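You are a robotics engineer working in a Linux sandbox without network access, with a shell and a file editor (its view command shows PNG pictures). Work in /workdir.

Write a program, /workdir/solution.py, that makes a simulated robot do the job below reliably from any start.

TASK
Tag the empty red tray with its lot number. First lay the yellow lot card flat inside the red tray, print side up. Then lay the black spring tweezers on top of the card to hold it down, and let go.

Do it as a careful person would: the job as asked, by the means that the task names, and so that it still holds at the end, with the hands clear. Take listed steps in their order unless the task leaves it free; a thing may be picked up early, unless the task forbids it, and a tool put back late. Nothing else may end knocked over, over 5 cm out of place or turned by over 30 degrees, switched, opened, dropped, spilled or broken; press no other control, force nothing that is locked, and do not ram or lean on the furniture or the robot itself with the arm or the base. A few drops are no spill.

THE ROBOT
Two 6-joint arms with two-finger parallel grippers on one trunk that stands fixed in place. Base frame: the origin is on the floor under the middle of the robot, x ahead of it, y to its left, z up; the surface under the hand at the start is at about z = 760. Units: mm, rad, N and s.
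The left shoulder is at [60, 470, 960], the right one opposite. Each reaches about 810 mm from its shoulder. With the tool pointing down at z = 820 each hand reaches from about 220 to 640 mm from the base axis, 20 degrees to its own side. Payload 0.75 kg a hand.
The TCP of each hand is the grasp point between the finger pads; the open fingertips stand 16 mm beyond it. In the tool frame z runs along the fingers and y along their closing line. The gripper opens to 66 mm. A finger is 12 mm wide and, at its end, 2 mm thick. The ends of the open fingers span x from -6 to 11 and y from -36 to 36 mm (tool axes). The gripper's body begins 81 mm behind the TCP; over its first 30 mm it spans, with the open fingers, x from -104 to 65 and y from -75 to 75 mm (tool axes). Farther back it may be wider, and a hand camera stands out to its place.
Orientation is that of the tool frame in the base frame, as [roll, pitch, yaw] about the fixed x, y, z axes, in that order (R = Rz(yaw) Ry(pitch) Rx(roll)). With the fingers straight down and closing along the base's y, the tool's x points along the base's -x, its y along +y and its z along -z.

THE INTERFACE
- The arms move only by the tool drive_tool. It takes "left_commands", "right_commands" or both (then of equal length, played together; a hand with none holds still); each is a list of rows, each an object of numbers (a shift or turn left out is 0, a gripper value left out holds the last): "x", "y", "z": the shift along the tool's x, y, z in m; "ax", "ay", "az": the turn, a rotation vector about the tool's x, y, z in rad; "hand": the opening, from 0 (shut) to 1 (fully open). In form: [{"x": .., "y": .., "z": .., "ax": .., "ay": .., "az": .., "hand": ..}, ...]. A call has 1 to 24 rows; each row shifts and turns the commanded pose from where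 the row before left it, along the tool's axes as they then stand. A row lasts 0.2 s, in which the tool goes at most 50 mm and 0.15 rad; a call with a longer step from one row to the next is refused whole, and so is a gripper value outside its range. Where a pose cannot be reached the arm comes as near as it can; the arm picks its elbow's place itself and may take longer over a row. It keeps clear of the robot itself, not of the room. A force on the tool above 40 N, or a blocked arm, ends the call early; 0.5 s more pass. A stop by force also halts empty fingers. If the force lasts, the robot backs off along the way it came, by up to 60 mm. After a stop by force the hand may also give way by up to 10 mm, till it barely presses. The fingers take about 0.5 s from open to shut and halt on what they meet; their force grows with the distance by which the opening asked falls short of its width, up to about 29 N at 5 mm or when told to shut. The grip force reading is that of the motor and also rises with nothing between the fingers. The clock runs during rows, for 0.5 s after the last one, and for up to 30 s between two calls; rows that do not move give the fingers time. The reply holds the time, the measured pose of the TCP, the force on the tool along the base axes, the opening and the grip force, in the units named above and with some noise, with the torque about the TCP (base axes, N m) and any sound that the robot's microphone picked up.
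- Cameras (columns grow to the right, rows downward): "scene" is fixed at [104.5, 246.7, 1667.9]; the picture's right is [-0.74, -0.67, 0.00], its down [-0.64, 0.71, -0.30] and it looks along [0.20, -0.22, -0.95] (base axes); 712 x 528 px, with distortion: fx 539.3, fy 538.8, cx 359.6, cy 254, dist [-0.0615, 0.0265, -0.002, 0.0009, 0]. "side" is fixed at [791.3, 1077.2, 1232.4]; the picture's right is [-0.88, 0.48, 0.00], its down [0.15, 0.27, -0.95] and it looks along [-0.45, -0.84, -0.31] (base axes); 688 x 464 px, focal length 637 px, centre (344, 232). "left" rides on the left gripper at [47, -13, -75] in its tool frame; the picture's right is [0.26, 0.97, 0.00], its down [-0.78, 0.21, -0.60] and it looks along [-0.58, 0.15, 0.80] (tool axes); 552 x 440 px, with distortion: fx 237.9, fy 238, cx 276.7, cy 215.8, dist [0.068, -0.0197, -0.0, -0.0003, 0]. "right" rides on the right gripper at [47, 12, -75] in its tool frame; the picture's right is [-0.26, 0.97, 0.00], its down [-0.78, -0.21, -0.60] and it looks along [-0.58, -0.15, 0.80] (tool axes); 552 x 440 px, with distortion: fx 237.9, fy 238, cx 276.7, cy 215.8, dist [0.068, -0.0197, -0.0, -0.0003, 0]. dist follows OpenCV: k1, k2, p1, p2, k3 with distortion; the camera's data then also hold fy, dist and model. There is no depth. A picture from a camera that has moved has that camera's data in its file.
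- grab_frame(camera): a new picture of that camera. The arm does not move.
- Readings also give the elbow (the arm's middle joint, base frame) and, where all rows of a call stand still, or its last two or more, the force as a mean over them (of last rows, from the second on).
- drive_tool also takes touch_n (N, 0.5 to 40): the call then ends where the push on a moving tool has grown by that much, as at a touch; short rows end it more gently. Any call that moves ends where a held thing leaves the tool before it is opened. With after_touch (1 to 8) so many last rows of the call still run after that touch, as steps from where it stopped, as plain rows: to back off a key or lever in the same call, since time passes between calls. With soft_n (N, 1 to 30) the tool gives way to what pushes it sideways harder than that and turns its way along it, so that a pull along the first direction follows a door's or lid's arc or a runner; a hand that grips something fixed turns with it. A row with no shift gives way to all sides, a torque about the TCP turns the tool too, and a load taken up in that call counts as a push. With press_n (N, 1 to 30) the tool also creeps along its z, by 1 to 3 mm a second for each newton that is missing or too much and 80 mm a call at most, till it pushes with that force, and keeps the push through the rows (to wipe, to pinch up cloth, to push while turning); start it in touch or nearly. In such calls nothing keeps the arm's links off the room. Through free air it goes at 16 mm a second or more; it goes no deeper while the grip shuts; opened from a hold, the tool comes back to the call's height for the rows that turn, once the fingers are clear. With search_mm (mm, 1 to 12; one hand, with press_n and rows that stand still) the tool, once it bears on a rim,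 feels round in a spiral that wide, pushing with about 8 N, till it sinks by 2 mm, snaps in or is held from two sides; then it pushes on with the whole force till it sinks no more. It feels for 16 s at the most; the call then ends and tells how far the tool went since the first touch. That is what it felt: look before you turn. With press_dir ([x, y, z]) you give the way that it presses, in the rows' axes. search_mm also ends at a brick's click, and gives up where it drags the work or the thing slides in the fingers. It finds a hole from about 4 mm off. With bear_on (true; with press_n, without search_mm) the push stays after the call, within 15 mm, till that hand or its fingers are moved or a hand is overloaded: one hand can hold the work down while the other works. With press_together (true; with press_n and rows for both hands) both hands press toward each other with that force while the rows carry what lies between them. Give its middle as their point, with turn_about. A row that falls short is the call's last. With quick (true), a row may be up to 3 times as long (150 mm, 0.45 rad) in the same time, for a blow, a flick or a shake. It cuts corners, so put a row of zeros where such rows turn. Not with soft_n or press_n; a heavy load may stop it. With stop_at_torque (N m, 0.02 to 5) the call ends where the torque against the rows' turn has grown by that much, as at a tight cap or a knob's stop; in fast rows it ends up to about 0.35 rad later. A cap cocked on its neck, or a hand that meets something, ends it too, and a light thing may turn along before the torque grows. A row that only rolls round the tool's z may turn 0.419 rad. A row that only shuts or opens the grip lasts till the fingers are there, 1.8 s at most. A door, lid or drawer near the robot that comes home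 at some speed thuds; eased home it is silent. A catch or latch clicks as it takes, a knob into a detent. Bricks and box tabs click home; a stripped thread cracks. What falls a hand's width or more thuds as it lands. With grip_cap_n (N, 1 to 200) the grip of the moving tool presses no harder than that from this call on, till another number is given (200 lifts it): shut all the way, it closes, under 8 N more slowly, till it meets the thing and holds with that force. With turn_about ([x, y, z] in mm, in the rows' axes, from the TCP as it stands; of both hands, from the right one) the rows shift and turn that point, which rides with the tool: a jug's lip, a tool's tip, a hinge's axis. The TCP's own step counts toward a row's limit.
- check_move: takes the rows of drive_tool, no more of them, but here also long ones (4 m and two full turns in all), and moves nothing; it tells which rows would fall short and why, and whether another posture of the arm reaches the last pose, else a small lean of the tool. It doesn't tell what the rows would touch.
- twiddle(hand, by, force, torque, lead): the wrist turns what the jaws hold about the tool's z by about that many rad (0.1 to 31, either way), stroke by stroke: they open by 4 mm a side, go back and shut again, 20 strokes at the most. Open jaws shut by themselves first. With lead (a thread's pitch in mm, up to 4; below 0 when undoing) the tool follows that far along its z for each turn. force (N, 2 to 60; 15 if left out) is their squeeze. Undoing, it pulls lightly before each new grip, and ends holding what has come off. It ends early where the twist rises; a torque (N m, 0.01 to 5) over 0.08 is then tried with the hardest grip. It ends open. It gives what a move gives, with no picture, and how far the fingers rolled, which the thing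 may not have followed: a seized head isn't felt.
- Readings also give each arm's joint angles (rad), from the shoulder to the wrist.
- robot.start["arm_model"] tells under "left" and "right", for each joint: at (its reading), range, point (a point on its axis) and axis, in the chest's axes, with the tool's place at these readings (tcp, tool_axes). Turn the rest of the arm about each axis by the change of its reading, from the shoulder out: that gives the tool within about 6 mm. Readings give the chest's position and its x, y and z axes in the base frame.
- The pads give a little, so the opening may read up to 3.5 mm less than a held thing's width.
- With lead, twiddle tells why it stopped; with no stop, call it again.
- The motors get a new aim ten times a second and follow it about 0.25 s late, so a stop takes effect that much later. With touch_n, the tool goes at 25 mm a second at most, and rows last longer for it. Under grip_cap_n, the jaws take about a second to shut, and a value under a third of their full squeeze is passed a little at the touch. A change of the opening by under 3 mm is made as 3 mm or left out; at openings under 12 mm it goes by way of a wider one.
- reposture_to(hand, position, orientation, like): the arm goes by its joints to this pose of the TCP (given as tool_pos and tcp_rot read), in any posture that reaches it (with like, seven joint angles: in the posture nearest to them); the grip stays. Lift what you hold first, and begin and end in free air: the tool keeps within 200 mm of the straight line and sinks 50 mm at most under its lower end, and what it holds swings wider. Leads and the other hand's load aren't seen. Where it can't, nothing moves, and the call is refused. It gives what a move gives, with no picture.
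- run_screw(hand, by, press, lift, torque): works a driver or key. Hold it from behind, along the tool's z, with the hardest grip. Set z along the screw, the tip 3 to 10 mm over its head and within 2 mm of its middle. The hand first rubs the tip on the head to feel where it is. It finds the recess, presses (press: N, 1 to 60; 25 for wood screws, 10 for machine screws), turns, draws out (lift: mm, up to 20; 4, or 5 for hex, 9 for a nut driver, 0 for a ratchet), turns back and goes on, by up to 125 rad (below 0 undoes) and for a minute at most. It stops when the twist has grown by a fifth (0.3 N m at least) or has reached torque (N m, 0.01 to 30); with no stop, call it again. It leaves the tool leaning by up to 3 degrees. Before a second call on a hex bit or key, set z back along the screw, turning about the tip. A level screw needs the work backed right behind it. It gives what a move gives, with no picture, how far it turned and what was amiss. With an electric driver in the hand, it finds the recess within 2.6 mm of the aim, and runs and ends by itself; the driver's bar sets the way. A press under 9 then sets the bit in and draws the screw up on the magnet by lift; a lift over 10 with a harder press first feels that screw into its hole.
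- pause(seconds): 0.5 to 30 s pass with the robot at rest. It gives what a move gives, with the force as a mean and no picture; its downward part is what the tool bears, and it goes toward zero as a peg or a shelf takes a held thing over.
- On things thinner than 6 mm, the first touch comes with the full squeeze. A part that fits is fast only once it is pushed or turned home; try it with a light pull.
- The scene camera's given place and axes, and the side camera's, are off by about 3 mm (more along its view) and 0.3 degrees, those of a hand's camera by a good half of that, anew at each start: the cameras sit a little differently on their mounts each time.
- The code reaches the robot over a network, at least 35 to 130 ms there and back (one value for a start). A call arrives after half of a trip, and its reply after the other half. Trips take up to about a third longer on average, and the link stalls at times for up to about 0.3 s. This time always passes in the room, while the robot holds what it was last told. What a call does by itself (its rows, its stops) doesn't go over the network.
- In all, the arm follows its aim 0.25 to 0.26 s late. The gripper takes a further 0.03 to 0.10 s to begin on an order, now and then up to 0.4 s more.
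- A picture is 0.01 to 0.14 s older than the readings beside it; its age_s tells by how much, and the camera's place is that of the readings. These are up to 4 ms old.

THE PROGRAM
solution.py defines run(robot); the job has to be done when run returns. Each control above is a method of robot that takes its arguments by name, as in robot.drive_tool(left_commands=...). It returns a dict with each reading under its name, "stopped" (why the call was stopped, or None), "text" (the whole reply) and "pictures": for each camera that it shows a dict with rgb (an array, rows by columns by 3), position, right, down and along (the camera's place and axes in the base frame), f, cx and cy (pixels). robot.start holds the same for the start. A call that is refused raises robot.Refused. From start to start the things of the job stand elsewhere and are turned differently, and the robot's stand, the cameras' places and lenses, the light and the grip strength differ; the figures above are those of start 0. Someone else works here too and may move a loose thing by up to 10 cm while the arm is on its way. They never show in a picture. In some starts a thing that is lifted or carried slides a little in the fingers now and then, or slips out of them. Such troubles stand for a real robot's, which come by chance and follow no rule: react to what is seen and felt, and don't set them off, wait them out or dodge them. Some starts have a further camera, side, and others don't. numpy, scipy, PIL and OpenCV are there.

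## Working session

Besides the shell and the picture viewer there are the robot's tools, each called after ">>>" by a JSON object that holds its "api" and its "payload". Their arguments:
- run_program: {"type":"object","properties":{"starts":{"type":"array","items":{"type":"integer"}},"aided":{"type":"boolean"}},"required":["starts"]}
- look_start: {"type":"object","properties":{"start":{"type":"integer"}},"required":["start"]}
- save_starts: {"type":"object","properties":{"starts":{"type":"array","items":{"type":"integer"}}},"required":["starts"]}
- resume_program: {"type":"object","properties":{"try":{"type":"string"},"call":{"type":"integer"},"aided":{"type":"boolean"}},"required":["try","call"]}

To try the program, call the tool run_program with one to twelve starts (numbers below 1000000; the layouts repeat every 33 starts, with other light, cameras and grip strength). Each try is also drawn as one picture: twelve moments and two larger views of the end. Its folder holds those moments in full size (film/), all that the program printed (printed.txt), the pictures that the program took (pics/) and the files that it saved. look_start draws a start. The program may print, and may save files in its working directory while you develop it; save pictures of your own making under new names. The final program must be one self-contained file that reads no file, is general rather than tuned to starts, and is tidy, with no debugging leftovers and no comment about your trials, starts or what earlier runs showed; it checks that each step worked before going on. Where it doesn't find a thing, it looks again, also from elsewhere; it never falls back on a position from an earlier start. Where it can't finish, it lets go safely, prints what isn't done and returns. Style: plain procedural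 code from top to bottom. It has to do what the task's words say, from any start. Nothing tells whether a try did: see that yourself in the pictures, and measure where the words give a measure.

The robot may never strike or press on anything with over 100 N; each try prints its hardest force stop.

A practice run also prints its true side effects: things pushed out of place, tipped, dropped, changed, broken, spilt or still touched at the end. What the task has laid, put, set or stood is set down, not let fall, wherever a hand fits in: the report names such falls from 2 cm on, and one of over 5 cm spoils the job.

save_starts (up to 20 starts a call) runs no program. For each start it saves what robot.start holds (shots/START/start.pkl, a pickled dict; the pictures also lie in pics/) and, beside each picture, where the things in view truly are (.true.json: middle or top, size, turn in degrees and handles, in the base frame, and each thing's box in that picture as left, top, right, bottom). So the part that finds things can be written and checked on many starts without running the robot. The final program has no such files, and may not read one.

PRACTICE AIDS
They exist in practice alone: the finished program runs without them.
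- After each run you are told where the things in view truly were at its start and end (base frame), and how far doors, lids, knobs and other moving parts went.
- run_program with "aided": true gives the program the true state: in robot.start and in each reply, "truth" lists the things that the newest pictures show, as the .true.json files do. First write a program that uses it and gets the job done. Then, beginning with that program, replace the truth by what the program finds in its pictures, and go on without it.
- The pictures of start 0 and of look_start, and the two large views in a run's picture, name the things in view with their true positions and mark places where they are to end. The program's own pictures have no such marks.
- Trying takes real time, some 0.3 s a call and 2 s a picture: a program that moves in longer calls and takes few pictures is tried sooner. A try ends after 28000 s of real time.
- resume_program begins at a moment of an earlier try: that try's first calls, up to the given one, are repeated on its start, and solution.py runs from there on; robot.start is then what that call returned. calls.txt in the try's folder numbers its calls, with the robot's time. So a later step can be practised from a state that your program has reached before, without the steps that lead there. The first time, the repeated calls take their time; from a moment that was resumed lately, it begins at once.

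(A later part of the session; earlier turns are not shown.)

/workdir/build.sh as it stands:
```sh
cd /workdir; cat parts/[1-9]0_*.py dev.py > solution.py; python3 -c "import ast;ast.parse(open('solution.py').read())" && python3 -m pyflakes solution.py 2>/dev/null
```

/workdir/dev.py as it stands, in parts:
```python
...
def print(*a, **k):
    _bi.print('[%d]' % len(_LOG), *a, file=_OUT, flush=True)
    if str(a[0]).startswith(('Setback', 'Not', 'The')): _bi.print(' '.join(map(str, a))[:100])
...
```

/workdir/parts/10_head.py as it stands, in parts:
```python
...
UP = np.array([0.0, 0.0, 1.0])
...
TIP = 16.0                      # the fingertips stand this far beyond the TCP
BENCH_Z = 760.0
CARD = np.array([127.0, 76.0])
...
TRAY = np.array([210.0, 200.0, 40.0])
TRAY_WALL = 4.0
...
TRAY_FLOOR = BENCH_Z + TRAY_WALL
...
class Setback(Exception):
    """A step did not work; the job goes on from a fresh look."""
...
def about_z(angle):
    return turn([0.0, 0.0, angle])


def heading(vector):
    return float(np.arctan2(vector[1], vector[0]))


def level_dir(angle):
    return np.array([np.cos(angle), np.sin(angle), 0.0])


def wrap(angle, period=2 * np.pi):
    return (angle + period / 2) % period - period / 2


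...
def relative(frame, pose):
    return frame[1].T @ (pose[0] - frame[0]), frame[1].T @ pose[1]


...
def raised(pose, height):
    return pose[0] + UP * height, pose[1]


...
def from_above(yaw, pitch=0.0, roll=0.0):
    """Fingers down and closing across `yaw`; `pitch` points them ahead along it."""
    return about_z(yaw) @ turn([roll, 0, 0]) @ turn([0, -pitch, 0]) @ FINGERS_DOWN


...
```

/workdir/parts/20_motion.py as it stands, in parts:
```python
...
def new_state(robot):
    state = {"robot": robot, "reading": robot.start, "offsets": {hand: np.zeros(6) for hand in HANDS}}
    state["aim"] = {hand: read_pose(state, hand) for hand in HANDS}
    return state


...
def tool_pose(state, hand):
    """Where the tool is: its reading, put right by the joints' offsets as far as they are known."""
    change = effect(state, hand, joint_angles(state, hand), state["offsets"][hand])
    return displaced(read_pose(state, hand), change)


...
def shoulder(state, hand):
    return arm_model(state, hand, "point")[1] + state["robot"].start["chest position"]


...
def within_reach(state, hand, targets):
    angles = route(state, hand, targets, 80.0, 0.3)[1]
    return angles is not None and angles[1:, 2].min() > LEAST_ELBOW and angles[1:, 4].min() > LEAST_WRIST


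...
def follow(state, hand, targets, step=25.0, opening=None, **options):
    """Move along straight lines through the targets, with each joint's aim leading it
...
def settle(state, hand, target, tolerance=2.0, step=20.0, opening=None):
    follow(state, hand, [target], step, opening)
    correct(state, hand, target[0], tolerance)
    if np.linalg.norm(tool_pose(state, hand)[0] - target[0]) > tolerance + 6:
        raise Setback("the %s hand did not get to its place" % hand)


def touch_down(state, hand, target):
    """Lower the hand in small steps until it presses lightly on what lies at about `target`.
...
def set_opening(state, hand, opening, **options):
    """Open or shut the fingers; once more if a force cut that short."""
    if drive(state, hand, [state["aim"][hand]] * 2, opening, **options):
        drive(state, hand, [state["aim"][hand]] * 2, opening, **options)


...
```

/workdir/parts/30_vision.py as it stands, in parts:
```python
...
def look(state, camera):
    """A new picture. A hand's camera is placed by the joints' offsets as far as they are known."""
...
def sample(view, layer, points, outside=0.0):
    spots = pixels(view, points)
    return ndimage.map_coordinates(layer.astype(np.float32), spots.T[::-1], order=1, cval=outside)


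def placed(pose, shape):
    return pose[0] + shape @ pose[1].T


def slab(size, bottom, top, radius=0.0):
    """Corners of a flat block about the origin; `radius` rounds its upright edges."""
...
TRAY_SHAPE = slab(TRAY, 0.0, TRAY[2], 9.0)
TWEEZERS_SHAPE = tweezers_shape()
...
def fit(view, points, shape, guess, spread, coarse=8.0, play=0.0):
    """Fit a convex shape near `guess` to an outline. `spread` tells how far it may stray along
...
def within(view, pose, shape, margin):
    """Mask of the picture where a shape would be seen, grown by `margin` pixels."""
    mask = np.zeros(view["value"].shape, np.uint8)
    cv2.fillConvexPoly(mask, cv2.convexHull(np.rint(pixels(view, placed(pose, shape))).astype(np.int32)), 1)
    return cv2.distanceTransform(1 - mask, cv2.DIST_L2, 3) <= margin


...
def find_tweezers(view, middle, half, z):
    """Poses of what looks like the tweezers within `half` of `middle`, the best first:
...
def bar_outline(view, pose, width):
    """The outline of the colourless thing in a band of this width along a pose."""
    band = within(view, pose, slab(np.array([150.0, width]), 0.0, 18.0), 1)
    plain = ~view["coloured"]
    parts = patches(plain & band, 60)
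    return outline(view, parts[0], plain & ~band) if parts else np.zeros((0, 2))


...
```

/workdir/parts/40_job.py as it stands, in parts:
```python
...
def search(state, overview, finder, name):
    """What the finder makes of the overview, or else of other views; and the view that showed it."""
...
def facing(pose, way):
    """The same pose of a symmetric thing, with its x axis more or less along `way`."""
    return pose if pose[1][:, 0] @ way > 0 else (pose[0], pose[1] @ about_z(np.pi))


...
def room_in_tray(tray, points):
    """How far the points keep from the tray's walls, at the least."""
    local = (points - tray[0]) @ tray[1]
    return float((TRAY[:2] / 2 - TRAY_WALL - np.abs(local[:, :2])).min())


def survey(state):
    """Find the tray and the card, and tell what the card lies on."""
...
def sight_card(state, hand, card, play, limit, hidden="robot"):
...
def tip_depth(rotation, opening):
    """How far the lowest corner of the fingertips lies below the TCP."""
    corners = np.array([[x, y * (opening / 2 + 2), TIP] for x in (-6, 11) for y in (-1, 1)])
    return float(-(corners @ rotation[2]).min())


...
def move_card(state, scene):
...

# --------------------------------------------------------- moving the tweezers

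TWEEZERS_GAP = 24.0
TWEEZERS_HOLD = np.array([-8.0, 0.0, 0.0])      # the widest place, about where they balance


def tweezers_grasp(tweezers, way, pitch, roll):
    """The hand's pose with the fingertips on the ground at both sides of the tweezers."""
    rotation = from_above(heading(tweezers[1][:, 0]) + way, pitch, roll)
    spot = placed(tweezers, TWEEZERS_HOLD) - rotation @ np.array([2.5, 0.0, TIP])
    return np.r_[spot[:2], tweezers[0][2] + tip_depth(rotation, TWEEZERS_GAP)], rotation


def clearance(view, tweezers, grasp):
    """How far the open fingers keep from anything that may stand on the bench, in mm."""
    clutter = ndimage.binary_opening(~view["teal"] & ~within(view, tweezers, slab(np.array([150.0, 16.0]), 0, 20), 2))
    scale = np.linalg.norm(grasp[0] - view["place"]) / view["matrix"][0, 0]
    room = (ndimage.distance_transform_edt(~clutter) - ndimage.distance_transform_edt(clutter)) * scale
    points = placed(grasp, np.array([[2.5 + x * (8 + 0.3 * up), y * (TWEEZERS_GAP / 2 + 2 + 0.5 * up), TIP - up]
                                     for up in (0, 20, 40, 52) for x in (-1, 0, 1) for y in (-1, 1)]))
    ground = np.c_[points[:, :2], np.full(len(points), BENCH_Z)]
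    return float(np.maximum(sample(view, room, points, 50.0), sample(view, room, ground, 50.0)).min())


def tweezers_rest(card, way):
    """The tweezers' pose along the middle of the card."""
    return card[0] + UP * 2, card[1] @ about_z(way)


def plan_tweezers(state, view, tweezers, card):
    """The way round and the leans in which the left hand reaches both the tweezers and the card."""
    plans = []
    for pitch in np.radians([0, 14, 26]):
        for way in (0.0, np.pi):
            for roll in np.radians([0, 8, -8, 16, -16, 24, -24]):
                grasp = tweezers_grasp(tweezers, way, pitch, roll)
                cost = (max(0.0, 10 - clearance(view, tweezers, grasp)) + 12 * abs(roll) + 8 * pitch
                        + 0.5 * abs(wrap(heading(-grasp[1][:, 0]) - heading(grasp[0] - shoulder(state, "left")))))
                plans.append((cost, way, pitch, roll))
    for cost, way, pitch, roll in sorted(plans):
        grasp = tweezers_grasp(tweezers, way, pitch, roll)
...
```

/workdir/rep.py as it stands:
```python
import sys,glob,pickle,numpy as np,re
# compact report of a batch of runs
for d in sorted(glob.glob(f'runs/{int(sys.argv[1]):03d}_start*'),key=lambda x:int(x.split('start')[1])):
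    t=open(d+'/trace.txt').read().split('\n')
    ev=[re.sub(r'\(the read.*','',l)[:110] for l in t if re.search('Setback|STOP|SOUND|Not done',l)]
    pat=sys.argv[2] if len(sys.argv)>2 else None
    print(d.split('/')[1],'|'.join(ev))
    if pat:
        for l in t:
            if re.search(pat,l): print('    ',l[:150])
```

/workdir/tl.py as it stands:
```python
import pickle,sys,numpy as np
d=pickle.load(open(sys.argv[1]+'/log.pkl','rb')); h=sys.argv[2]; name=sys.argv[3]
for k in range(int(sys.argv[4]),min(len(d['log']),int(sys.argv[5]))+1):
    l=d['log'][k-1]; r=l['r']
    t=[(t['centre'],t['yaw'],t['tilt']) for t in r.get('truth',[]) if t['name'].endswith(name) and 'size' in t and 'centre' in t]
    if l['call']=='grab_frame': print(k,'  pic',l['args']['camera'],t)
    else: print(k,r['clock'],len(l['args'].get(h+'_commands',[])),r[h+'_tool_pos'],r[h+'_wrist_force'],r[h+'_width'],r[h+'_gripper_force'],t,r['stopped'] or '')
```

>>> {"api": "run_program", "payload": {"starts": [15,16,2,0,5,6,9,10], "aided": true}}

```text
start 15: the program ran to its end; ended at 91 s after 43 calls; force stops 0; side effects: none; picture: runs/013_start15/film.png
truly, at the start (base frame, mm): lot 041 route card middle [520.0, -183.0, 827.0], turned -90.0 degrees; red reject tray top [498.0, 1.0, 764.0], turned -9.0 degrees; tweezers middle [531.0, 208.0, 761.0], turned 94.0 degrees; red reject tray middle [498.0, 1.0, 780.0], turned -9.0 degrees; tweezer leg middle [531.0, 204.0, 770.0], turned to 10.6 degrees (shut 11.0, open 0.0); tare key middle [628.0, 60.0, 786.0], slid to -0.0 (shut 0.0, open 2.0); bench lamp switch middle [643.0, -130.0, 1090.0], turned to 12.0 degrees (shut -12.0, open 12.0); box of nitrile gloves middle [520.0, -243.0, 793.0], turned -90.0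 degrees; bench scale middle [750.0, 140.0, 786.0], turned -90.0 degrees
truly, at the end (base frame, mm): lot 041 route card middle [506.0, -22.0, 765.0], turned -89.0 degrees; red reject tray top [498.0, 1.0, 764.0], turned -9.0 degrees; tweezers middle [531.0, 208.0, 761.0], turned 94.0 degrees; plastic separator sheet middle [530.0, -651.0, 800.0], turned -90.0 degrees; cardboard cover sheet middle [567.0, -621.0, 803.0], turned -90.0 degrees; plastic separator sheet middle [548.0, -655.0, 779.0], turned -90.0 degrees
truly, parts that move: tweezer leg turns from 11 (shut) to 0 (open) degrees: 10.6 at the start, 10.6 to 10.6 on the way, 10.6 at the end; tare key slides from 0 (shut) to 2 (open) mm: -0 at the start, -0 to -0 on the way, -0 at the end; bench lamp switch turns from -12 (shut) to 12 (open) degrees: 12 at the start, 12 to 12 on the way, 12 at the end
Setback: the tweezers are out of reach
Setback: the tweezers are out of reach
Setback: the tweezers are out of reach
Setback: the tweezers are out of reach
Setback: the tweezers are out of reach
Setback: the tweezers are out of reach
Not done.

start 16: the program ran to its end; ended at 81 s after 46 calls; force stops 0; side effects: none; picture: runs/013_start16/film.png
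truly, at the start (base frame, mm): lot 041 route card middle [420.0, -133.0, 827.0], turned -90.0 degrees; red reject tray top [365.0, 80.0, 764.0], turned -28.0 degrees; tweezers middle [301.0, 275.0, 761.0], turned -174.0 degrees; bench lamp switch middle [542.0, -80.0, 1090.0], turned to 12.0 degrees (shut -12.0, open 12.0); red reject tray middle [365.0, 80.0, 780.0], turned -28.0 degrees; tweezer leg middle [305.0, 275.0, 770.0], turned to 10.6 degrees (shut 11.0, open 0.0); box of nitrile gloves middle [420.0, -193.0, 793.0], turned -90.0 degrees; tare key middle [528.0, 110.0, 786.0], slid to -0.0 (shut 0.0, open 2.0); bench scale middle [650.0, 190.0, 786.0], turned -90.0 degrees; circuit board panel middle [365.0, -435.0, 769.0], turned 179.0 degrees
truly, at the end (base frame, mm): lot 041 route card middle [366.0, 68.0, 765.0], turned -91.0 degrees; red reject tray top [365.0, 80.0, 764.0], turned -28.0 degrees; tweezers middle [367.0, 61.0, 767.0], turned -91.0 degrees; plastic separator sheet middle [429.0, -601.0, 800.0], turned -90.0 degrees; cardboard cover sheet middle [466.0, -571.0, 803.0], turned -90.0 degrees; plastic separator sheet middle [448.0, -606.0, 779.0], turned -90.0 degrees; circuit board panel middle [365.0, -435.0, 769.0], turned 179.0 degrees; circuit board panel middle [540.0, -435.0, 769.0], turned 180.0 degrees
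truly, parts that move: bench lamp switch turns from -12 (shut) to 12 (open) degrees: 12 at the start, 12 to 12 on the way, 12 at the end; tweezer leg turns from 11 (shut) to 0 (open) degrees: 10.6 at the start, 10.4 to 10.6 on the way, 10.6 at the end; tare key slides from 0 (shut) to 2 (open) mm: -0 at the start, -0 to -0 on the way, -0 at the end
The card lies in the tray and the tweezers lie on it.

start 2: the program ran to its end; ended at 160 s after 78 calls; force stops 0; side effects: tweezers on the floor; tweezers was dropped, not set down; picture: runs/013_start2/film.png
truly, at the start (base frame, mm): lot 041 route card middle [420.0, -133.0, 827.0], turned -90.0 degrees; red reject tray top [400.0, 60.0, 764.0], turned -90.0 degrees; tweezers middle [351.0, 190.0, 761.0], turned -1.0 degrees; box of nitrile gloves middle [420.0, -193.0, 793.0], turned -90.0 degrees; bench lamp switch middle [542.0, -80.0, 1090.0], turned to 12.0 degrees (shut -12.0, open 12.0); tweezer leg middle [348.0, 190.0, 770.0], turned to 10.6 degrees (shut 11.0, open 0.0); red reject tray middle [400.0, 60.0, 780.0], turned -90.0 degrees; tare key middle [528.0, 110.0, 786.0], slid to -0.0 (shut 0.0, open 2.0); circuit board panel middle [540.0, -435.0, 769.0], turned 180.0 degrees; bench scale middle [650.0, 190.0, 786.0], turned -90.0 degrees; reject stamp middle [720.0, -60.0, 795.0], turned -90.0 degrees; cardboard cover sheet middle [466.0, -571.0, 803.0], turned -90.0 degrees
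truly, at the end (base frame, mm): lot 041 route card middle [402.0, 35.0, 765.0], turned -90.0 degrees; red reject tray top [400.0, 60.0, 764.0], turned -90.0 degrees; tweezers middle [233.0, 670.0, 5.0], turned 155.0 degrees; red reject tray middle [400.0, 60.0, 780.0], turned -90.0 degrees; box of nitrile gloves middle [420.0, -193.0, 793.0], turned -90.0 degrees; tare key middle [528.0, 110.0, 786.0], slid to -0.0 (shut 0.0, open 2.0); reject stamp middle [720.0, -60.0, 795.0], turned -90.0 degrees; pass stamp middle [720.0, 20.0, 795.0], turned -90.0 degrees; bench scale middle [650.0, 190.0, 786.0], turned -90.0 degrees; bench lamp switch middle [542.0, -80.0, 1090.0], turned to 12.0 degrees (shut -12.0, open 12.0); plastic separator sheet middle [429.0, -601.0, 800.0], turned -90.0 degrees; cardboard cover sheet middle [466.0, -571.0, 803.0], turned -90.0 degrees; marker pen middle [800.0, -10.0, 769.0], turned -84.0 degrees; circuit board panel middle [540.0, -435.0, 769.0], turned 180.0 degrees
truly, parts that move: bench lamp switch turns from -12 (shut) to 12 (open) degrees: 12 at the start, 12 to 12 on the way, 12 at the end; tweezer leg turns from 11 (shut) to 0 (open) degrees: 10.6 at the start, 9.1 to 10.7 on the way, 10.7 at the end; tare key slides from 0 (shut) to 2 (open) mm: -0 at the start, -0 to -0 on the way, -0 at the end
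Setback: the card has been moved
Setback: the tweezers are not in the hand
Setback: the tweezers are not where they seemed to be
Setback: the tweezers are no longer where they were
Setback: the tweezers are not where they seemed to be
Setback: the tweezers are no longer where they were
Not done.

start 0: the program ran to its end; ended at 76 s after 48 calls; force stops 0; side effects: none; picture: runs/013_start0/film.png
truly, at the start (base frame, mm): lot 041 route card middle [420.0, -83.0, 827.0], turned -90.0 degrees; red reject tray top [377.0, 130.0, 764.0], turned -17.0 degrees; tweezers middle [342.0, 349.0, 761.0], turned 23.0 degrees; tweezer leg middle [339.0, 347.0, 770.0], turned to 10.6 degrees (shut 11.0, open 0.0); bench lamp switch middle [542.0, -30.0, 1090.0], turned to 12.0 degrees (shut -12.0, open 12.0); tare key middle [528.0, 160.0, 786.0], slid to -0.0 (shut 0.0, open 2.0); red reject tray middle [377.0, 130.0, 780.0], turned -17.0 degrees; bench scale middle [650.0, 240.0, 786.0], turned -90.0 degrees; box of nitrile gloves middle [420.0, -143.0, 793.0], turned -90.0 degrees; pass stamp middle [720.0, 70.0, 795.0], turned -90.0 degrees
truly, at the end (base frame, mm): lot 041 route card middle [369.0, 113.0, 765.0], turned -106.0 degrees; red reject tray top [377.0, 130.0, 764.0], turned -17.0 degrees; tweezers middle [374.0, 114.0, 767.0], turned 75.0 degrees; plastic separator sheet middle [430.0, -551.0, 800.0], turned -90.0 degrees; cardboard cover sheet middle [467.0, -521.0, 803.0], turned -90.0 degrees; plastic separator sheet middle [448.0, -555.0, 779.0], turned -90.0 degrees
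truly, parts that move: tweezer leg turns from 11 (shut) to 0 (open) degrees: 10.6 at the start, 10.2 to 10.6 on the way, 10.6 at the end; bench lamp switch turns from -12 (shut) to 12 (open) degrees: 12 at the start, 12 to 12 on the way, 12 at the end; tare key slides from 0 (shut) to 2 (open) mm: -0 at the start, -0 to -0 on the way, -0 at the end; top pedestal drawer slides from 0 (shut) to 455 (open) mm: 0 at the start, 0 to 0 on the way, 0 at the end
The card lies in the tray and the tweezers lie on it.

start 5: the program ran to its end; ended at 79 s after 47 calls; force stops 0; side effects: none; picture: runs/013_start5/film.png
truly, at the start (base frame, mm): lot 041 route card middle [420.0, -33.0, 827.0], turned -90.0 degrees; red reject tray top [362.0, 157.0, 764.0], turned 106.0 degrees; tweezers middle [337.0, 378.0, 761.0], turned -99.0 degrees; bench lamp switch middle [542.0, 20.0, 1090.0], turned to 12.0 degrees (shut -12.0, open 12.0); tweezer leg middle [338.0, 381.0, 770.0], turned to 10.6 degrees (shut 11.0, open 0.0); box of nitrile gloves middle [420.0, -93.0, 793.0], turned -90.0 degrees; tare key middle [528.0, 210.0, 786.0], slid to -0.0 (shut 0.0, open 2.0); red reject tray middle [362.0, 157.0, 780.0], turned 106.0 degrees; bench scale middle [650.0, 290.0, 786.0], turned -90.0 degrees
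truly, at the end (base frame, mm): lot 041 route card middle [369.0, 133.0, 765.0], turned -72.0 degrees; red reject tray top [362.0, 157.0, 764.0], turned 107.0 degrees; tweezers middle [369.0, 136.0, 767.0], turned -72.0 degrees; plastic separator sheet middle [430.0, -501.0, 800.0], turned -90.0 degrees; plastic separator sheet middle [448.0, -505.0, 779.0], turned -90.0 degrees; cardboard cover sheet middle [467.0, -471.0, 803.0], turned -90.0 degrees; rear panel of the work mat middle [477.0, -884.0, 773.0], turned 77.0 degrees
truly, parts that move: bench lamp switch turns from -12 (shut) to 12 (open) degrees: 12 at the start, 12 to 12 on the way, 12 at the end; tweezer leg turns from 11 (shut) to 0 (open) degrees: 10.6 at the start, 10.4 to 10.6 on the way, 10.6 at the end; tare key slides from 0 (shut) to 2 (open) mm: -0 at the start, -0 to -0 on the way, -0 at the end
The card lies in the tray and the tweezers lie on it.

start 6: the program ran to its end; ended at 77 s after 46 calls; force stops 0; side effects: none; picture: runs/013_start6/film.png
truly, at the start (base frame, mm): lot 041 route card middle [420.0, -83.0, 827.0], turned -90.0 degrees; red reject tray top [375.0, 120.0, 764.0], turned -99.0 degrees; tweezers middle [363.0, 319.0, 761.0], turned 64.0 degrees; bench lamp switch middle [542.0, -30.0, 1090.0], turned to 12.0 degrees (shut -12.0, open 12.0); box of nitrile gloves middle [420.0, -143.0, 793.0], turned -90.0 degrees; tweezer leg middle [361.0, 316.0, 770.0], turned to 10.6 degrees (shut 11.0, open 0.0); red reject tray middle [375.0, 120.0, 780.0], turned -99.0 degrees; tare key middle [528.0, 160.0, 786.0], slid to -0.0 (shut 0.0, open 2.0); bench scale middle [650.0, 240.0, 786.0], turned -90.0 degrees; circuit board panel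 middle [540.0, -385.0, 769.0], turned 180.0 degrees
truly, at the end (base frame, mm): lot 041 route card middle [380.0, 92.0, 765.0], turned -101.0 degrees; red reject tray top [375.0, 120.0, 764.0], turned -99.0 degrees; tweezers middle [379.0, 96.0, 767.0], turned 79.0 degrees; plastic separator sheet middle [429.0, -551.0, 800.0], turned -90.0 degrees; cardboard cover sheet middle [466.0, -521.0, 803.0], turned -90.0 degrees; circuit board panel middle [540.0, -385.0, 769.0], turned 180.0 degrees
truly, parts that move: bench lamp switch turns from -12 (shut) to 12 (open) degrees: 12 at the start, 12 to 12 on the way, 12 at the end; tweezer leg turns from 11 (shut) to 0 (open) degrees: 10.6 at the start, 9.9 to 10.6 on the way, 10.6 at the end; tare key slides from 0 (shut) to 2 (open) mm: -0 at the start, -0 to -0 on the way, -0 at the end
The card lies in the tray and the tweezers lie on it.

start 9: the program ran to its end; ended at 111 s after 61 calls; force stops 0; side effects: none; picture: runs/013_start9/film.png
truly, at the start (base frame, mm): lot 041 route card middle [420.0, -183.0, 827.0], turned -90.0 degrees; red reject tray top [365.0, 18.0, 764.0], turned -24.0 degrees; tweezers middle [321.0, 256.0, 761.0], turned -179.0 degrees; red reject tray middle [365.0, 18.0, 780.0], turned -24.0 degrees; bench lamp switch middle [542.0, -130.0, 1090.0], turned to 12.0 degrees (shut -12.0, open 12.0); tare key middle [528.0, 60.0, 786.0], slid to -0.0 (shut 0.0, open 2.0); tweezer leg middle [324.0, 256.0, 770.0], turned to 10.6 degrees (shut 11.0, open 0.0); box of nitrile gloves middle [420.0, -243.0, 793.0], turned -90.0 degrees; bench scale middle [650.0, 140.0, 786.0], turned -90.0 degrees; pass stamp middle [720.0, -30.0, 795.0], turned -90.0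 degrees
truly, at the end (base frame, mm): lot 041 route card middle [365.0, 4.0, 765.0], turned -91.0 degrees; red reject tray top [365.0, 18.0, 764.0], turned -24.0 degrees; tweezers middle [366.0, -3.0, 767.0], turned -91.0 degrees; plastic separator sheet middle [429.0, -651.0, 800.0], turned -90.0 degrees; cardboard cover sheet middle [466.0, -621.0, 803.0], turned -90.0 degrees; plastic separator sheet middle [448.0, -656.0, 779.0], turned -90.0 degrees; circuit board panel middle [540.0, -485.0, 769.0], turned 180.0 degrees
truly, parts that move: bench lamp switch turns from -12 (shut) to 12 (open) degrees: 12 at the start, 12 to 12 on the way, 12 at the end; tare key slides from 0 (shut) to 2 (open) mm: -0 at the start, -0 to -0 on the way, -0 at the end; tweezer leg turns from 11 (shut) to 0 (open) degrees: 10.6 at the start, 10.3 to 10.6 on the way, 10.6 at the end
Setback: the card has been moved
The card lies in the tray and the tweezers lie on it.

start 10: the program ran to its end; ended at 83 s after 50 calls; force stops 0; side effects: none; picture: runs/013_start10/film.png
truly, at the start (base frame, mm): lot 041 route card middle [420.0, -33.0, 827.0], turned -90.0 degrees; red reject tray top [361.0, 156.0, 764.0], turned -175.0 degrees; tweezers middle [363.0, 352.0, 761.0], turned -76.0 degrees; bench lamp switch middle [543.0, 20.0, 1090.0], turned to 12.0 degrees (shut -12.0, open 12.0); box of nitrile gloves middle [420.0, -93.0, 793.0], turned -90.0 degrees; tweezer leg middle [362.0, 355.0, 770.0], turned to 10.6 degrees (shut 11.0, open 0.0); tare key middle [528.0, 210.0, 786.0], slid to -0.0 (shut 0.0, open 2.0); red reject tray middle [361.0, 156.0, 780.0], turned -175.0 degrees; bench scale middle [650.0, 290.0, 786.0], turned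 -90.0 degrees; circuit board panel middle [540.0, -335.0, 769.0], turned 180.0 degrees; reject stamp middle [720.0, 40.0, 795.0], turned -90.0 degrees
truly, at the end (base frame, mm): lot 041 route card middle [365.0, 135.0, 765.0], turned -85.0 degrees; red reject tray top [361.0, 156.0, 764.0], turned -175.0 degrees; tweezers middle [369.0, 136.0, 767.0], turned -85.0 degrees; plastic separator sheet middle [429.0, -501.0, 800.0], turned -90.0 degrees; plastic separator sheet middle [448.0, -506.0, 779.0], turned -90.0 degrees; cardboard cover sheet middle [466.0, -471.0, 803.0], turned -90.0 degrees; rear panel of the work mat middle [476.0, -885.0, 773.0], turned 77.0 degrees
truly, parts that move: bench lamp switch turns from -12 (shut) to 12 (open) degrees: 12 at the start, 12 to 12 on the way, 12 at the end; tweezer leg turns from 11 (shut) to 0 (open) degrees: 10.6 at the start, 10.5 to 10.6 on the way, 10.6 at the end; tare key slides from 0 (shut) to 2 (open) mm: -0 at the start, -0 to -0 on the way, -0 at the end
The card lies in the tray and the tweezers lie on it.
```

```bash
cd /workdir; grep -A22 -m1 "plan" runs/013_start2/trace.txt | grep -v "tweezers?" | cut -c1-140; python3 tl.py runs/013_start2 left tweezers 44 56; ls runs/013_start2/pics/*.png | sed 's/.*\///' | tr '\n' ' '; python3 rep.py 13 "tweezers width|touch "
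```

```text
[40] plan 9.8 [180.   0. -24.   0.] clear 5.6
[42]   tweezers found [ 1.54  2.78 -2.01] -0.9707642376133101
[43]    correct [345.39 195.33 842.18] [-1.67 -0.8  -0.41] [3.2, -0.7, 6.5]
[44]   tweezers seen [ 0.18  2.62 -0.61] share 0.88
[45]    correct [345.63 197.96 806.18] [-1.18 -0.87 -0.09] [2.8, -1.9, 5.0]
[46]   tweezers seen [0.08 0.58 0.02] share 0.78
[48]   touch 2.0 [-2.02 -1.53  1.34] 5.6 [-10.9, 8.8, 17.3]
[49] tweezers width 0.0 [ 0.58 -3.31  0.98]
[50] Setback: the tweezers are not in the hand
[52] survey tray [403.84  56.66 760.  ] 90 card [402.29  31.35 767.38] room 12.0 share 1.00
[52] plan 29.4 [ 0. 26.  0.  0.] clear -15.3
[53]   SOUND 103.3 ['heard: thud, thud']
[54] Setback: the tweezers are not where they seemed to be
[56] survey tray [403.82  56.66 760.  ] 90 card [402.45  31.33 766.79] room 12.0 share 1.00
44   pic left [([351.0, 190.0, 761.0], -1.0, 0)]
45 83.9 5 [345.1, 198.9, 808.0] [2.8, -1.9, 5.0] 24.4 0.0 [([351.0, 190.0, 761.0], -1.0, 0)] 
46   pic left [([351.0, 190.0, 761.0], -1.0, 0)]
47 85.6 5 [345.3, 199.1, 788.9] [3.1, -0.7, 5.6] 24.4 0.0 [([351.0, 190.0, 761.0], -1.0, 0)] 
48 87.2 5 [344.7, 198.8, 783.5] [-10.9, 8.8, 17.3] 24.7 0.7 [([351.0, 190.0, 761.0], -1.0, 0)] 
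49 88.3 2 [347.3, 197.1, 783.1] [-5.5, 3.3, 7.7] 0.0 33.3 [([351.0, 195.0, 765.0], 9.0, 65)] 
50 90.7 9 [348.3, 196.4, 877.1] [-0.4, -0.4, -10.5] 0.0 33.0 [([354.0, 196.0, 859.0], 11.0, 65)] 
51 94.1 14 [259.7, 597.6, 1046.3] [-6.0, -6.4, -7.1] 0.0 33.2 [([264.0, 611.0, 1033.0], 11.0, 89)] 
52   pic scene [([264.0, 611.0, 1033.0], 11.0, 89)]
53 103.3 19 [509.1, 29.2, 889.6] [-22.7, 17.2, -2.7] 50.5 0.1 [([233.0, 670.0, 5.0], 155.0, 90)] 
54   pic left [([233.0, 670.0, 5.0], 155.0, 90)]
55 108.3 20 [259.0, 596.2, 1046.9] [-6.5, -6.9, -7.6] 50.5 0.2 [([233.0, 670.0, 5.0], 155.0, 90)] 
56   pic scene [([233.0, 670.0, 5.0], 155.0, 90)]
000_left.png 000_right.png 000_scene.png 000_side.png 004_scene.png 007_left.png 009_scene.png 011_scene.png 013_right.png 016_right.png 025_scene.png 027_left.png 030_scene.png 031_left.png 033_left.png 038_scene.png 049_scene.png 052_left.png 054_left.png 056_left.png 064_scene.png 067_left.png 069_scene.png 072_left.png 074_left.png 078_left.png 081_scene.png 084_left.png 086_scene.png 089_left.png 091_left.png 095_left.png 013_start0 
     [36]   touch 2.0 [-0.45  0.37 -1.72] 5.8 [-9.7, 2.2, 5.6]
     [37]   touch 5.0 [-0.09  0.4  -2.48] 5.8 [2.7, -0.9, 22.0]
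     [38] tweezers width 9.0 [-0.82  3.48 -2.46]
     [44]   touch 2.0 [ 0.85  1.51 -2.24] 5.3 [-2.9, 2.6, 8.9]
013_start2 [7] Setback: the card has been moved|[50] Setback: the tweezers are not in the hand|[53]   SOUND 103.3 ['heard: thud, thud']|[54] Setback: the tweezers are not where they seemed to be|[64] Setback: the tweezers are no longer where they were|[68] Setback: the tweezers are not where they seemed to be|[78] Setback: the tweezers are no longer where they were|[78] Not done.
     [15]   touch 2.0 [-0.65  1.13 -1.93] 4.9 [3.2, 1.0, 6.8]
     [16]   touch 5.0 [-0.66  0.94 -3.33] 4.9 [1.5, 0.5, 10.9]
     [48]   touch 2.0 [-2.02 -1.53  1.34] 5.6 [-10.9, 8.8, 17.3]
     [49] tweezers width 0.0 [ 0.58 -3.31  0.98]
013_start5 
     [36]   touch 2.0 [0.54 0.1  0.9 ] 6.7 [2.2, -1.2, 16.4]
     [37] tweezers width 9.2 [-3.23  0.7   0.6 ]
     [43]   touch 2.0 [1.23 1.26 0.97] 4.4 [2.2, -2.3, 14.5]
013_start6 
     [34]   touch 2.0 [-1.03 -0.28 -2.36] 6.2 [4.8, -1.2, 9.0]
     [35]   touch 5.0 [-0.57 -0.2  -2.67] 6.2 [0.4, -0.2, 18.4]
     [36] tweezers width 9.1 [ 1.38 -0.91 -2.78]
     [42]   touch 2.0 [-0.3   0.73 -3.25] 5.2 [0.1, 0.4, 9.9]
013_start9 [7] Setback: the card has been moved
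     [15]   touch 2.0 [-1.06  2.3   0.28] 6.7 [1.0, 1.1, 13.6]
     [49]   touch 2.0 [ 0.84 -1.08  1.87] 6.0 [4.2, -2.0, 19.1]
     [50] tweezers width 9.2 [1.05 4.54 1.42]
     [56]   touch 2.0 [ 2.56 -1.88  0.06] 5.0 [-10.5, 16.9, 5.2]
     [57]   touch 5.0 [ 2.89 -2.37 -0.3 ] 5.0 [2.1, 0.2, 9.4]
013_start10 
     [37]   touch 2.0 [-0.12  0.48 -0.94] 6.6 [2.0, -0.9, 9.7]
     [38]   touch 5.0 [ 0.19  0.59 -1.05] 6.6 [-2.1, 1.8, 20.3]
     [39] tweezers width 9.0 [-1.5  -0.24 -1.43]
     [45]   touch 2.0 [ 1.67  0.44 -1.41] 5.5 [-9.5, 10.3, 8.2]
     [46]   touch 5.0 [ 2.19 -0.05 -1.52] 5.5 [-6.2, 7.2, 13.9]
013_start15 [38] Setback: the tweezers are out of reach|[39] Setback: the tweezers are out of reach|[40] Setback: the tweezers are out of reach|[41] Setback: the tweezers are out of reach|[42] Setback: the tweezers are out of reach|[43] Setback: the tweezers are out of reach|[43] Not done.
     [9]   touch 2.0 [-1.31  1.2  -1.87] 4.7 [5.8, 1.2, 10.9]
013_start16 
     [34]   touch 2.0 [ 0.18 -1.02  0.88] 5.7 [1.9, -3.3, 15.2]
     [35] tweezers width 8.9 [0.1  3.89 0.45]
     [41]   touch 2.0 [-0.17  0.22 -1.23] 5.4 [-0.7, 2.4, 6.7]
     [42]   touch 5.0 [ 0.25 -0.27 -1.43] 5.4 [2.6, -2.8, 12.5]
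```

```bash
cd /workdir; python3 - <<'E'
p='parts/40_job.py'; s=open(p).read()
a=s.index('# --------------------------------------------------------- moving the tweezers')
s=s[:a]+'''# --------------------------------------------------------- moving the tweezers

TWEEZERS_GAP = 21.0
TWEEZERS_HOLD = np.array([-10.0, 0.0, 0.0])     # their widest place, about where they balance
# Points on the open fingers and on the low side of the gripper's body, in the tool frame.
HAND_POINTS = np.array([[2.5 + x * (8 + 0.3 * up), y * (TWEEZERS_GAP / 2 + 2 + 0.5 * up), TIP - up]
                        for up in (0, 20, 40, 50) for x in (-1, 0, 1) for y in (-1, 1)]
                       + [[68.0, y, -72.0] for y in (-35, -13, 10)])


def tweezers_grasp(tweezers, yaw, pitch, roll=0.0):
    """The hand's pose, heading about along `yaw`, with the fingertips on the ground beside the tweezers."""
    rotation = from_above(heading(facing(tweezers, level_dir(yaw))[1][:, 0]), pitch, roll)
    spot = placed(tweezers, TWEEZERS_HOLD) - rotation @ np.array([2.5, 0.0, TIP])
    return np.r_[spot[:2], tweezers[0][2] + tip_depth(rotation, TWEEZERS_GAP)], rotation


def free_room(view, tray, tweezers):
    """For each pixel, how many mm it is from anything on the bench but the tray and the tweezers."""
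    known = within(view, tweezers, slab(np.array([150.0, 16.0]), 0, 20), 2) | within(view, tray, TRAY_SHAPE, 3)
    clutter = ndimage.binary_opening(~view["teal"] & ~known)
    scale = np.linalg.norm(tweezers[0] - view["place"]) / view["matrix"][0, 0]
    return (ndimage.distance_transform_edt(~clutter) - ndimage.distance_transform_edt(clutter)) * scale


def clearance(view, room, tray, grasp):
    """How far the hand keeps from the tray's walls and from other things, taken as 52 mm high."""
    points = placed(grasp, HAND_POINTS)
    ground = np.c_[points[:, :2], np.full(len(points), BENCH_Z)]
    heights = points[:, 2] - BENCH_Z
    others = np.max([sample(view, room, points, 50.0), sample(view, room, ground, 50.0), heights - 52], 0)
    outside = (np.abs((points - tray[0]) @ tray[1])[:, :2] - TRAY[:2] / 2).max(1)
    if room_in_tray(tray, grasp[0][None]) > 0:
        outside = -TRAY_WALL - outside
    return float(min(others.min(), np.maximum(outside, heights - TRAY[2]).min()))


def tweezers_rest(card, yaw, slant):
    """The tweezers' pose on the middle of the card, `slant` off its long axis, pointing about along `yaw`."""
    return facing((card[0] + UP * 2, card[1] @ about_z(slant)), level_dir(yaw))


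def plan_tweezers(state, view, tray, card, tweezers):
    """How the left hand is to head and lean to take the tweezers, and how to head to lay them down."""
    room = free_room(view, tray, tweezers)
    outward = heading(tweezers[0] - shoulder(state, "left"))
    plans = []
    for pitch in np.radians([0, 14, 27]):
        for yaw in heading(tweezers[1][:, 0]) + np.array([0.0, np.pi]):
            for roll in np.radians([0, 7, -7, 14, -14]):
                clear = clearance(view, room, tray, tweezers_grasp(tweezers, yaw, pitch, roll))
                cost = max(0.0, 8 - clear) + 16 * abs(roll) + 8 * pitch + 0.5 * abs(wrap(yaw - outward))
                plans.append((cost, yaw, pitch, roll))
    outward = heading(card[0] - shoulder(state, "left"))
    for cost, yaw, pitch, roll in sorted(plans):
        grasp = tweezers_grasp(tweezers, yaw, pitch, roll)
        if not within_reach(state, "left", [raised(grasp, 110), grasp]):
            continue
        for slant, way in [(0, 0), (0, np.pi), (0.35, 0), (-0.35, 0)]:
            rest = tweezers_rest(card, outward + way, slant)
            rest_yaw = heading(rest[1][:, 0])
            release = tweezers_grasp(rest, rest_yaw, pitch)
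            if within_reach(state, "left", [raised(grasp, 90), raised(release, 85), release]):
                print("plan %.1f" % cost, np.degrees([yaw, pitch, roll, rest_yaw, slant]), "clear %.1f" % clearance(view, room, tray, grasp))  #DEV
                return (yaw, pitch, roll), (rest_yaw, slant)
    raise Setback("the tweezers are out of reach")


def sight_tweezers(state, tweezers):
    """The tweezers' pose from close by, where the hand's camera sees only part of them."""
    view = look(state, "left")
    points = bar_outline(view, tweezers, 30.0)
    pose, share, _ = fit(view, points, TWEEZERS_SHAPE, tweezers, [1, 6, 1.5, 0, 0, 0.05], 15.0)
    print("  tweezers seen", relative(tweezers, pose)[0], "share %.2f" % share)  #DEV
    if share < 0.5 or np.linalg.norm(pose[0] - tweezers[0]) > 12:
        raise Setback("the tweezers are no longer where they were")
    return np.r_[pose[0][:2], tweezers[0][2]], pose[1]


def holds_tweezers(state):
    """Squeezed flat, the tweezers hardly part the fingers; then the hand's camera tells."""
    view = look(state, "left")  #DEV
    beside = placed(tool_pose(state, "left"), np.array([[x, 0.0, 11.0] for x in range(18, 34, 3)]))  #DEV
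    print("  holds", state["reading"]["left_width"], sample(view, view["black"], beside).mean())  #DEV
    if state["reading"]["left_width"] > 3.0:
        return True
    view = look(state, "left")
    beside = placed(tool_pose(state, "left"), np.array([[x, 0.0, 11.0] for x in range(18, 34, 3)]))
    return sample(view, view["black"], beside).mean() > 0.4


def take_tweezers(state, tweezers, lean):
    """Pinch the tweezers across both legs and lift them. Returns whether they point along the hand's heading."""
    follow(state, "left", [raised(tweezers_grasp(tweezers, *lean), 110)], 40.0, 50.0)
    found = find_tweezers(look(state, "left"), tweezers[0], (40, 40), tweezers[0][2])
    if not found or abs(wrap(heading(found[0][1][:, 0]) - heading(tweezers[1][:, 0]), np.pi)) > 0.3:
        state["mistaken"].append(tweezers[0])
        raise Setback("the tweezers are not where they seemed to be")
    print("  tweezers found", found[0][0] - tweezers[0], np.degrees(heading(found[0][1][:, 0])))  #DEV
    tweezers = np.r_[found[0][0][:2], tweezers[0][2]], found[0][1]
    for height in (62.0, 26.0):
        settle(state, "left", raised(tweezers_grasp(tweezers, *lean), height), 3.0, 15.0, TWEEZERS_GAP)
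        tweezers = sight_tweezers(state, tweezers)
    grasp = tweezers_grasp(tweezers, *lean)
    touch_down(state, "left", grasp)
    state["put back"] = lambda: set_tweezers_down(state, grasp)
    set_opening(state, "left", 0.0, grip_cap_n=200)
    print("tweezers width", state["reading"]["left_width"], tool_pose(state, "left")[0] - grasp[0])  #DEV
    follow(state, "left", [raised(grasp, 25), raised(grasp, 90)], 15.0)
    if not holds_tweezers(state):
        raise Setback("the tweezers are not in the hand")
    return tweezers[1][:, 0] @ level_dir(lean[0]) > 0


def set_tweezers_down(state, release):
    """Come down from above until the tweezers or the fingertips touch, let go and lift the hand."""
    if np.linalg.norm(tool_pose(state, "left")[0][:2] - release[0][:2]) > 25:
        pose = tool_pose(state, "left")
        follow(state, "left", [raised(pose, max(0.0, release[0][2] + 85 - pose[0][2])), raised(release, 85)])
    settle(state, "left", raised(release, 30), 5.0, 15.0)
    touch_down(state, "left", release)
    set_opening(state, "left", TWEEZERS_GAP + 3)
    state["put back"] = None
    follow(state, "left", [raised(tool_pose(state, "left"), 25), raised(release, 80)], 15.0)


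def lay_tweezers(state, card, points_ahead, pitch, yaw, slant):
    way = yaw if points_ahead else yaw + np.pi
    follow(state, "left", [raised(tweezers_grasp(tweezers_rest(card, way, slant), yaw, pitch), 85)])
    if not holds_tweezers(state):
        raise Setback("the tweezers have slipped from the hand")
    card = sight_card(state, "left", card, 0.5, 22, "grey")
    set_tweezers_down(state, tweezers_grasp(tweezers_rest(card, way, slant), yaw, pitch))


def tweezers_on_card(view, card):
    found = find_tweezers(view, card[0], (70, 70), TRAY_FLOOR + 2)
    return [pose for pose in found if (np.abs(relative(card, pose)[0][:2]) < CARD / 2 - 12).all()]


def loose_tweezers(state, view, tray):
    """The likeliest pose of the tweezers on the bench or in the tray, or None."""
    for pose in find_tweezers(view, np.array([450.0, 0.0, 0.0]), (195, 560), BENCH_Z):
        if sum(np.linalg.norm(pose[0][:2] - place[:2]) < 25 for place in state["mistaken"]) < 2:
            z = TRAY_FLOOR if room_in_tray(tray, pose[0][None]) > 0 else BENCH_Z
            return np.r_[pose[0][:2], z], pose[1]
    return None


def move_tweezers(state, scene):
    tray, card = scene["tray"], scene["card"]
    tweezers, view = search(state, scene["view"], lambda view: loose_tweezers(state, view, tray), "the tweezers")
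    lean, rest = plan_tweezers(state, view, tray, card, tweezers)
    points_ahead = take_tweezers(state, tweezers, lean)
    lay_tweezers(state, card, points_ahead, lean[1], *rest)


# --------------------------------------------------------------------- the job

def let_go(state):
    """Set down whatever may still be in the hand."""
    for _ in range(3):
        try:
            if state["put back"]:
                state["put back"]()
            return
        except Setback as setback:
            print("Setback:", setback)


def run(robot):
    state = dict(new_state(robot), **{"put back": None, "mistaken": []})
    for _ in range(9):
        try:
            scene = survey(state)
            if scene["on"] != "tray":
                move_card(state, scene)
            elif not tweezers_on_card(scene["view"], scene["card"]):
                move_tweezers(state, scene)
            else:
                print("The card lies in the tray and the tweezers lie on it.")
                return
        except Setback as setback:
            print("Setback:", setback)
            let_go(state)
    print("Not done.")
'''
open(p,'w').write(s)
E
sh build.sh
```

```text
(no output)
```

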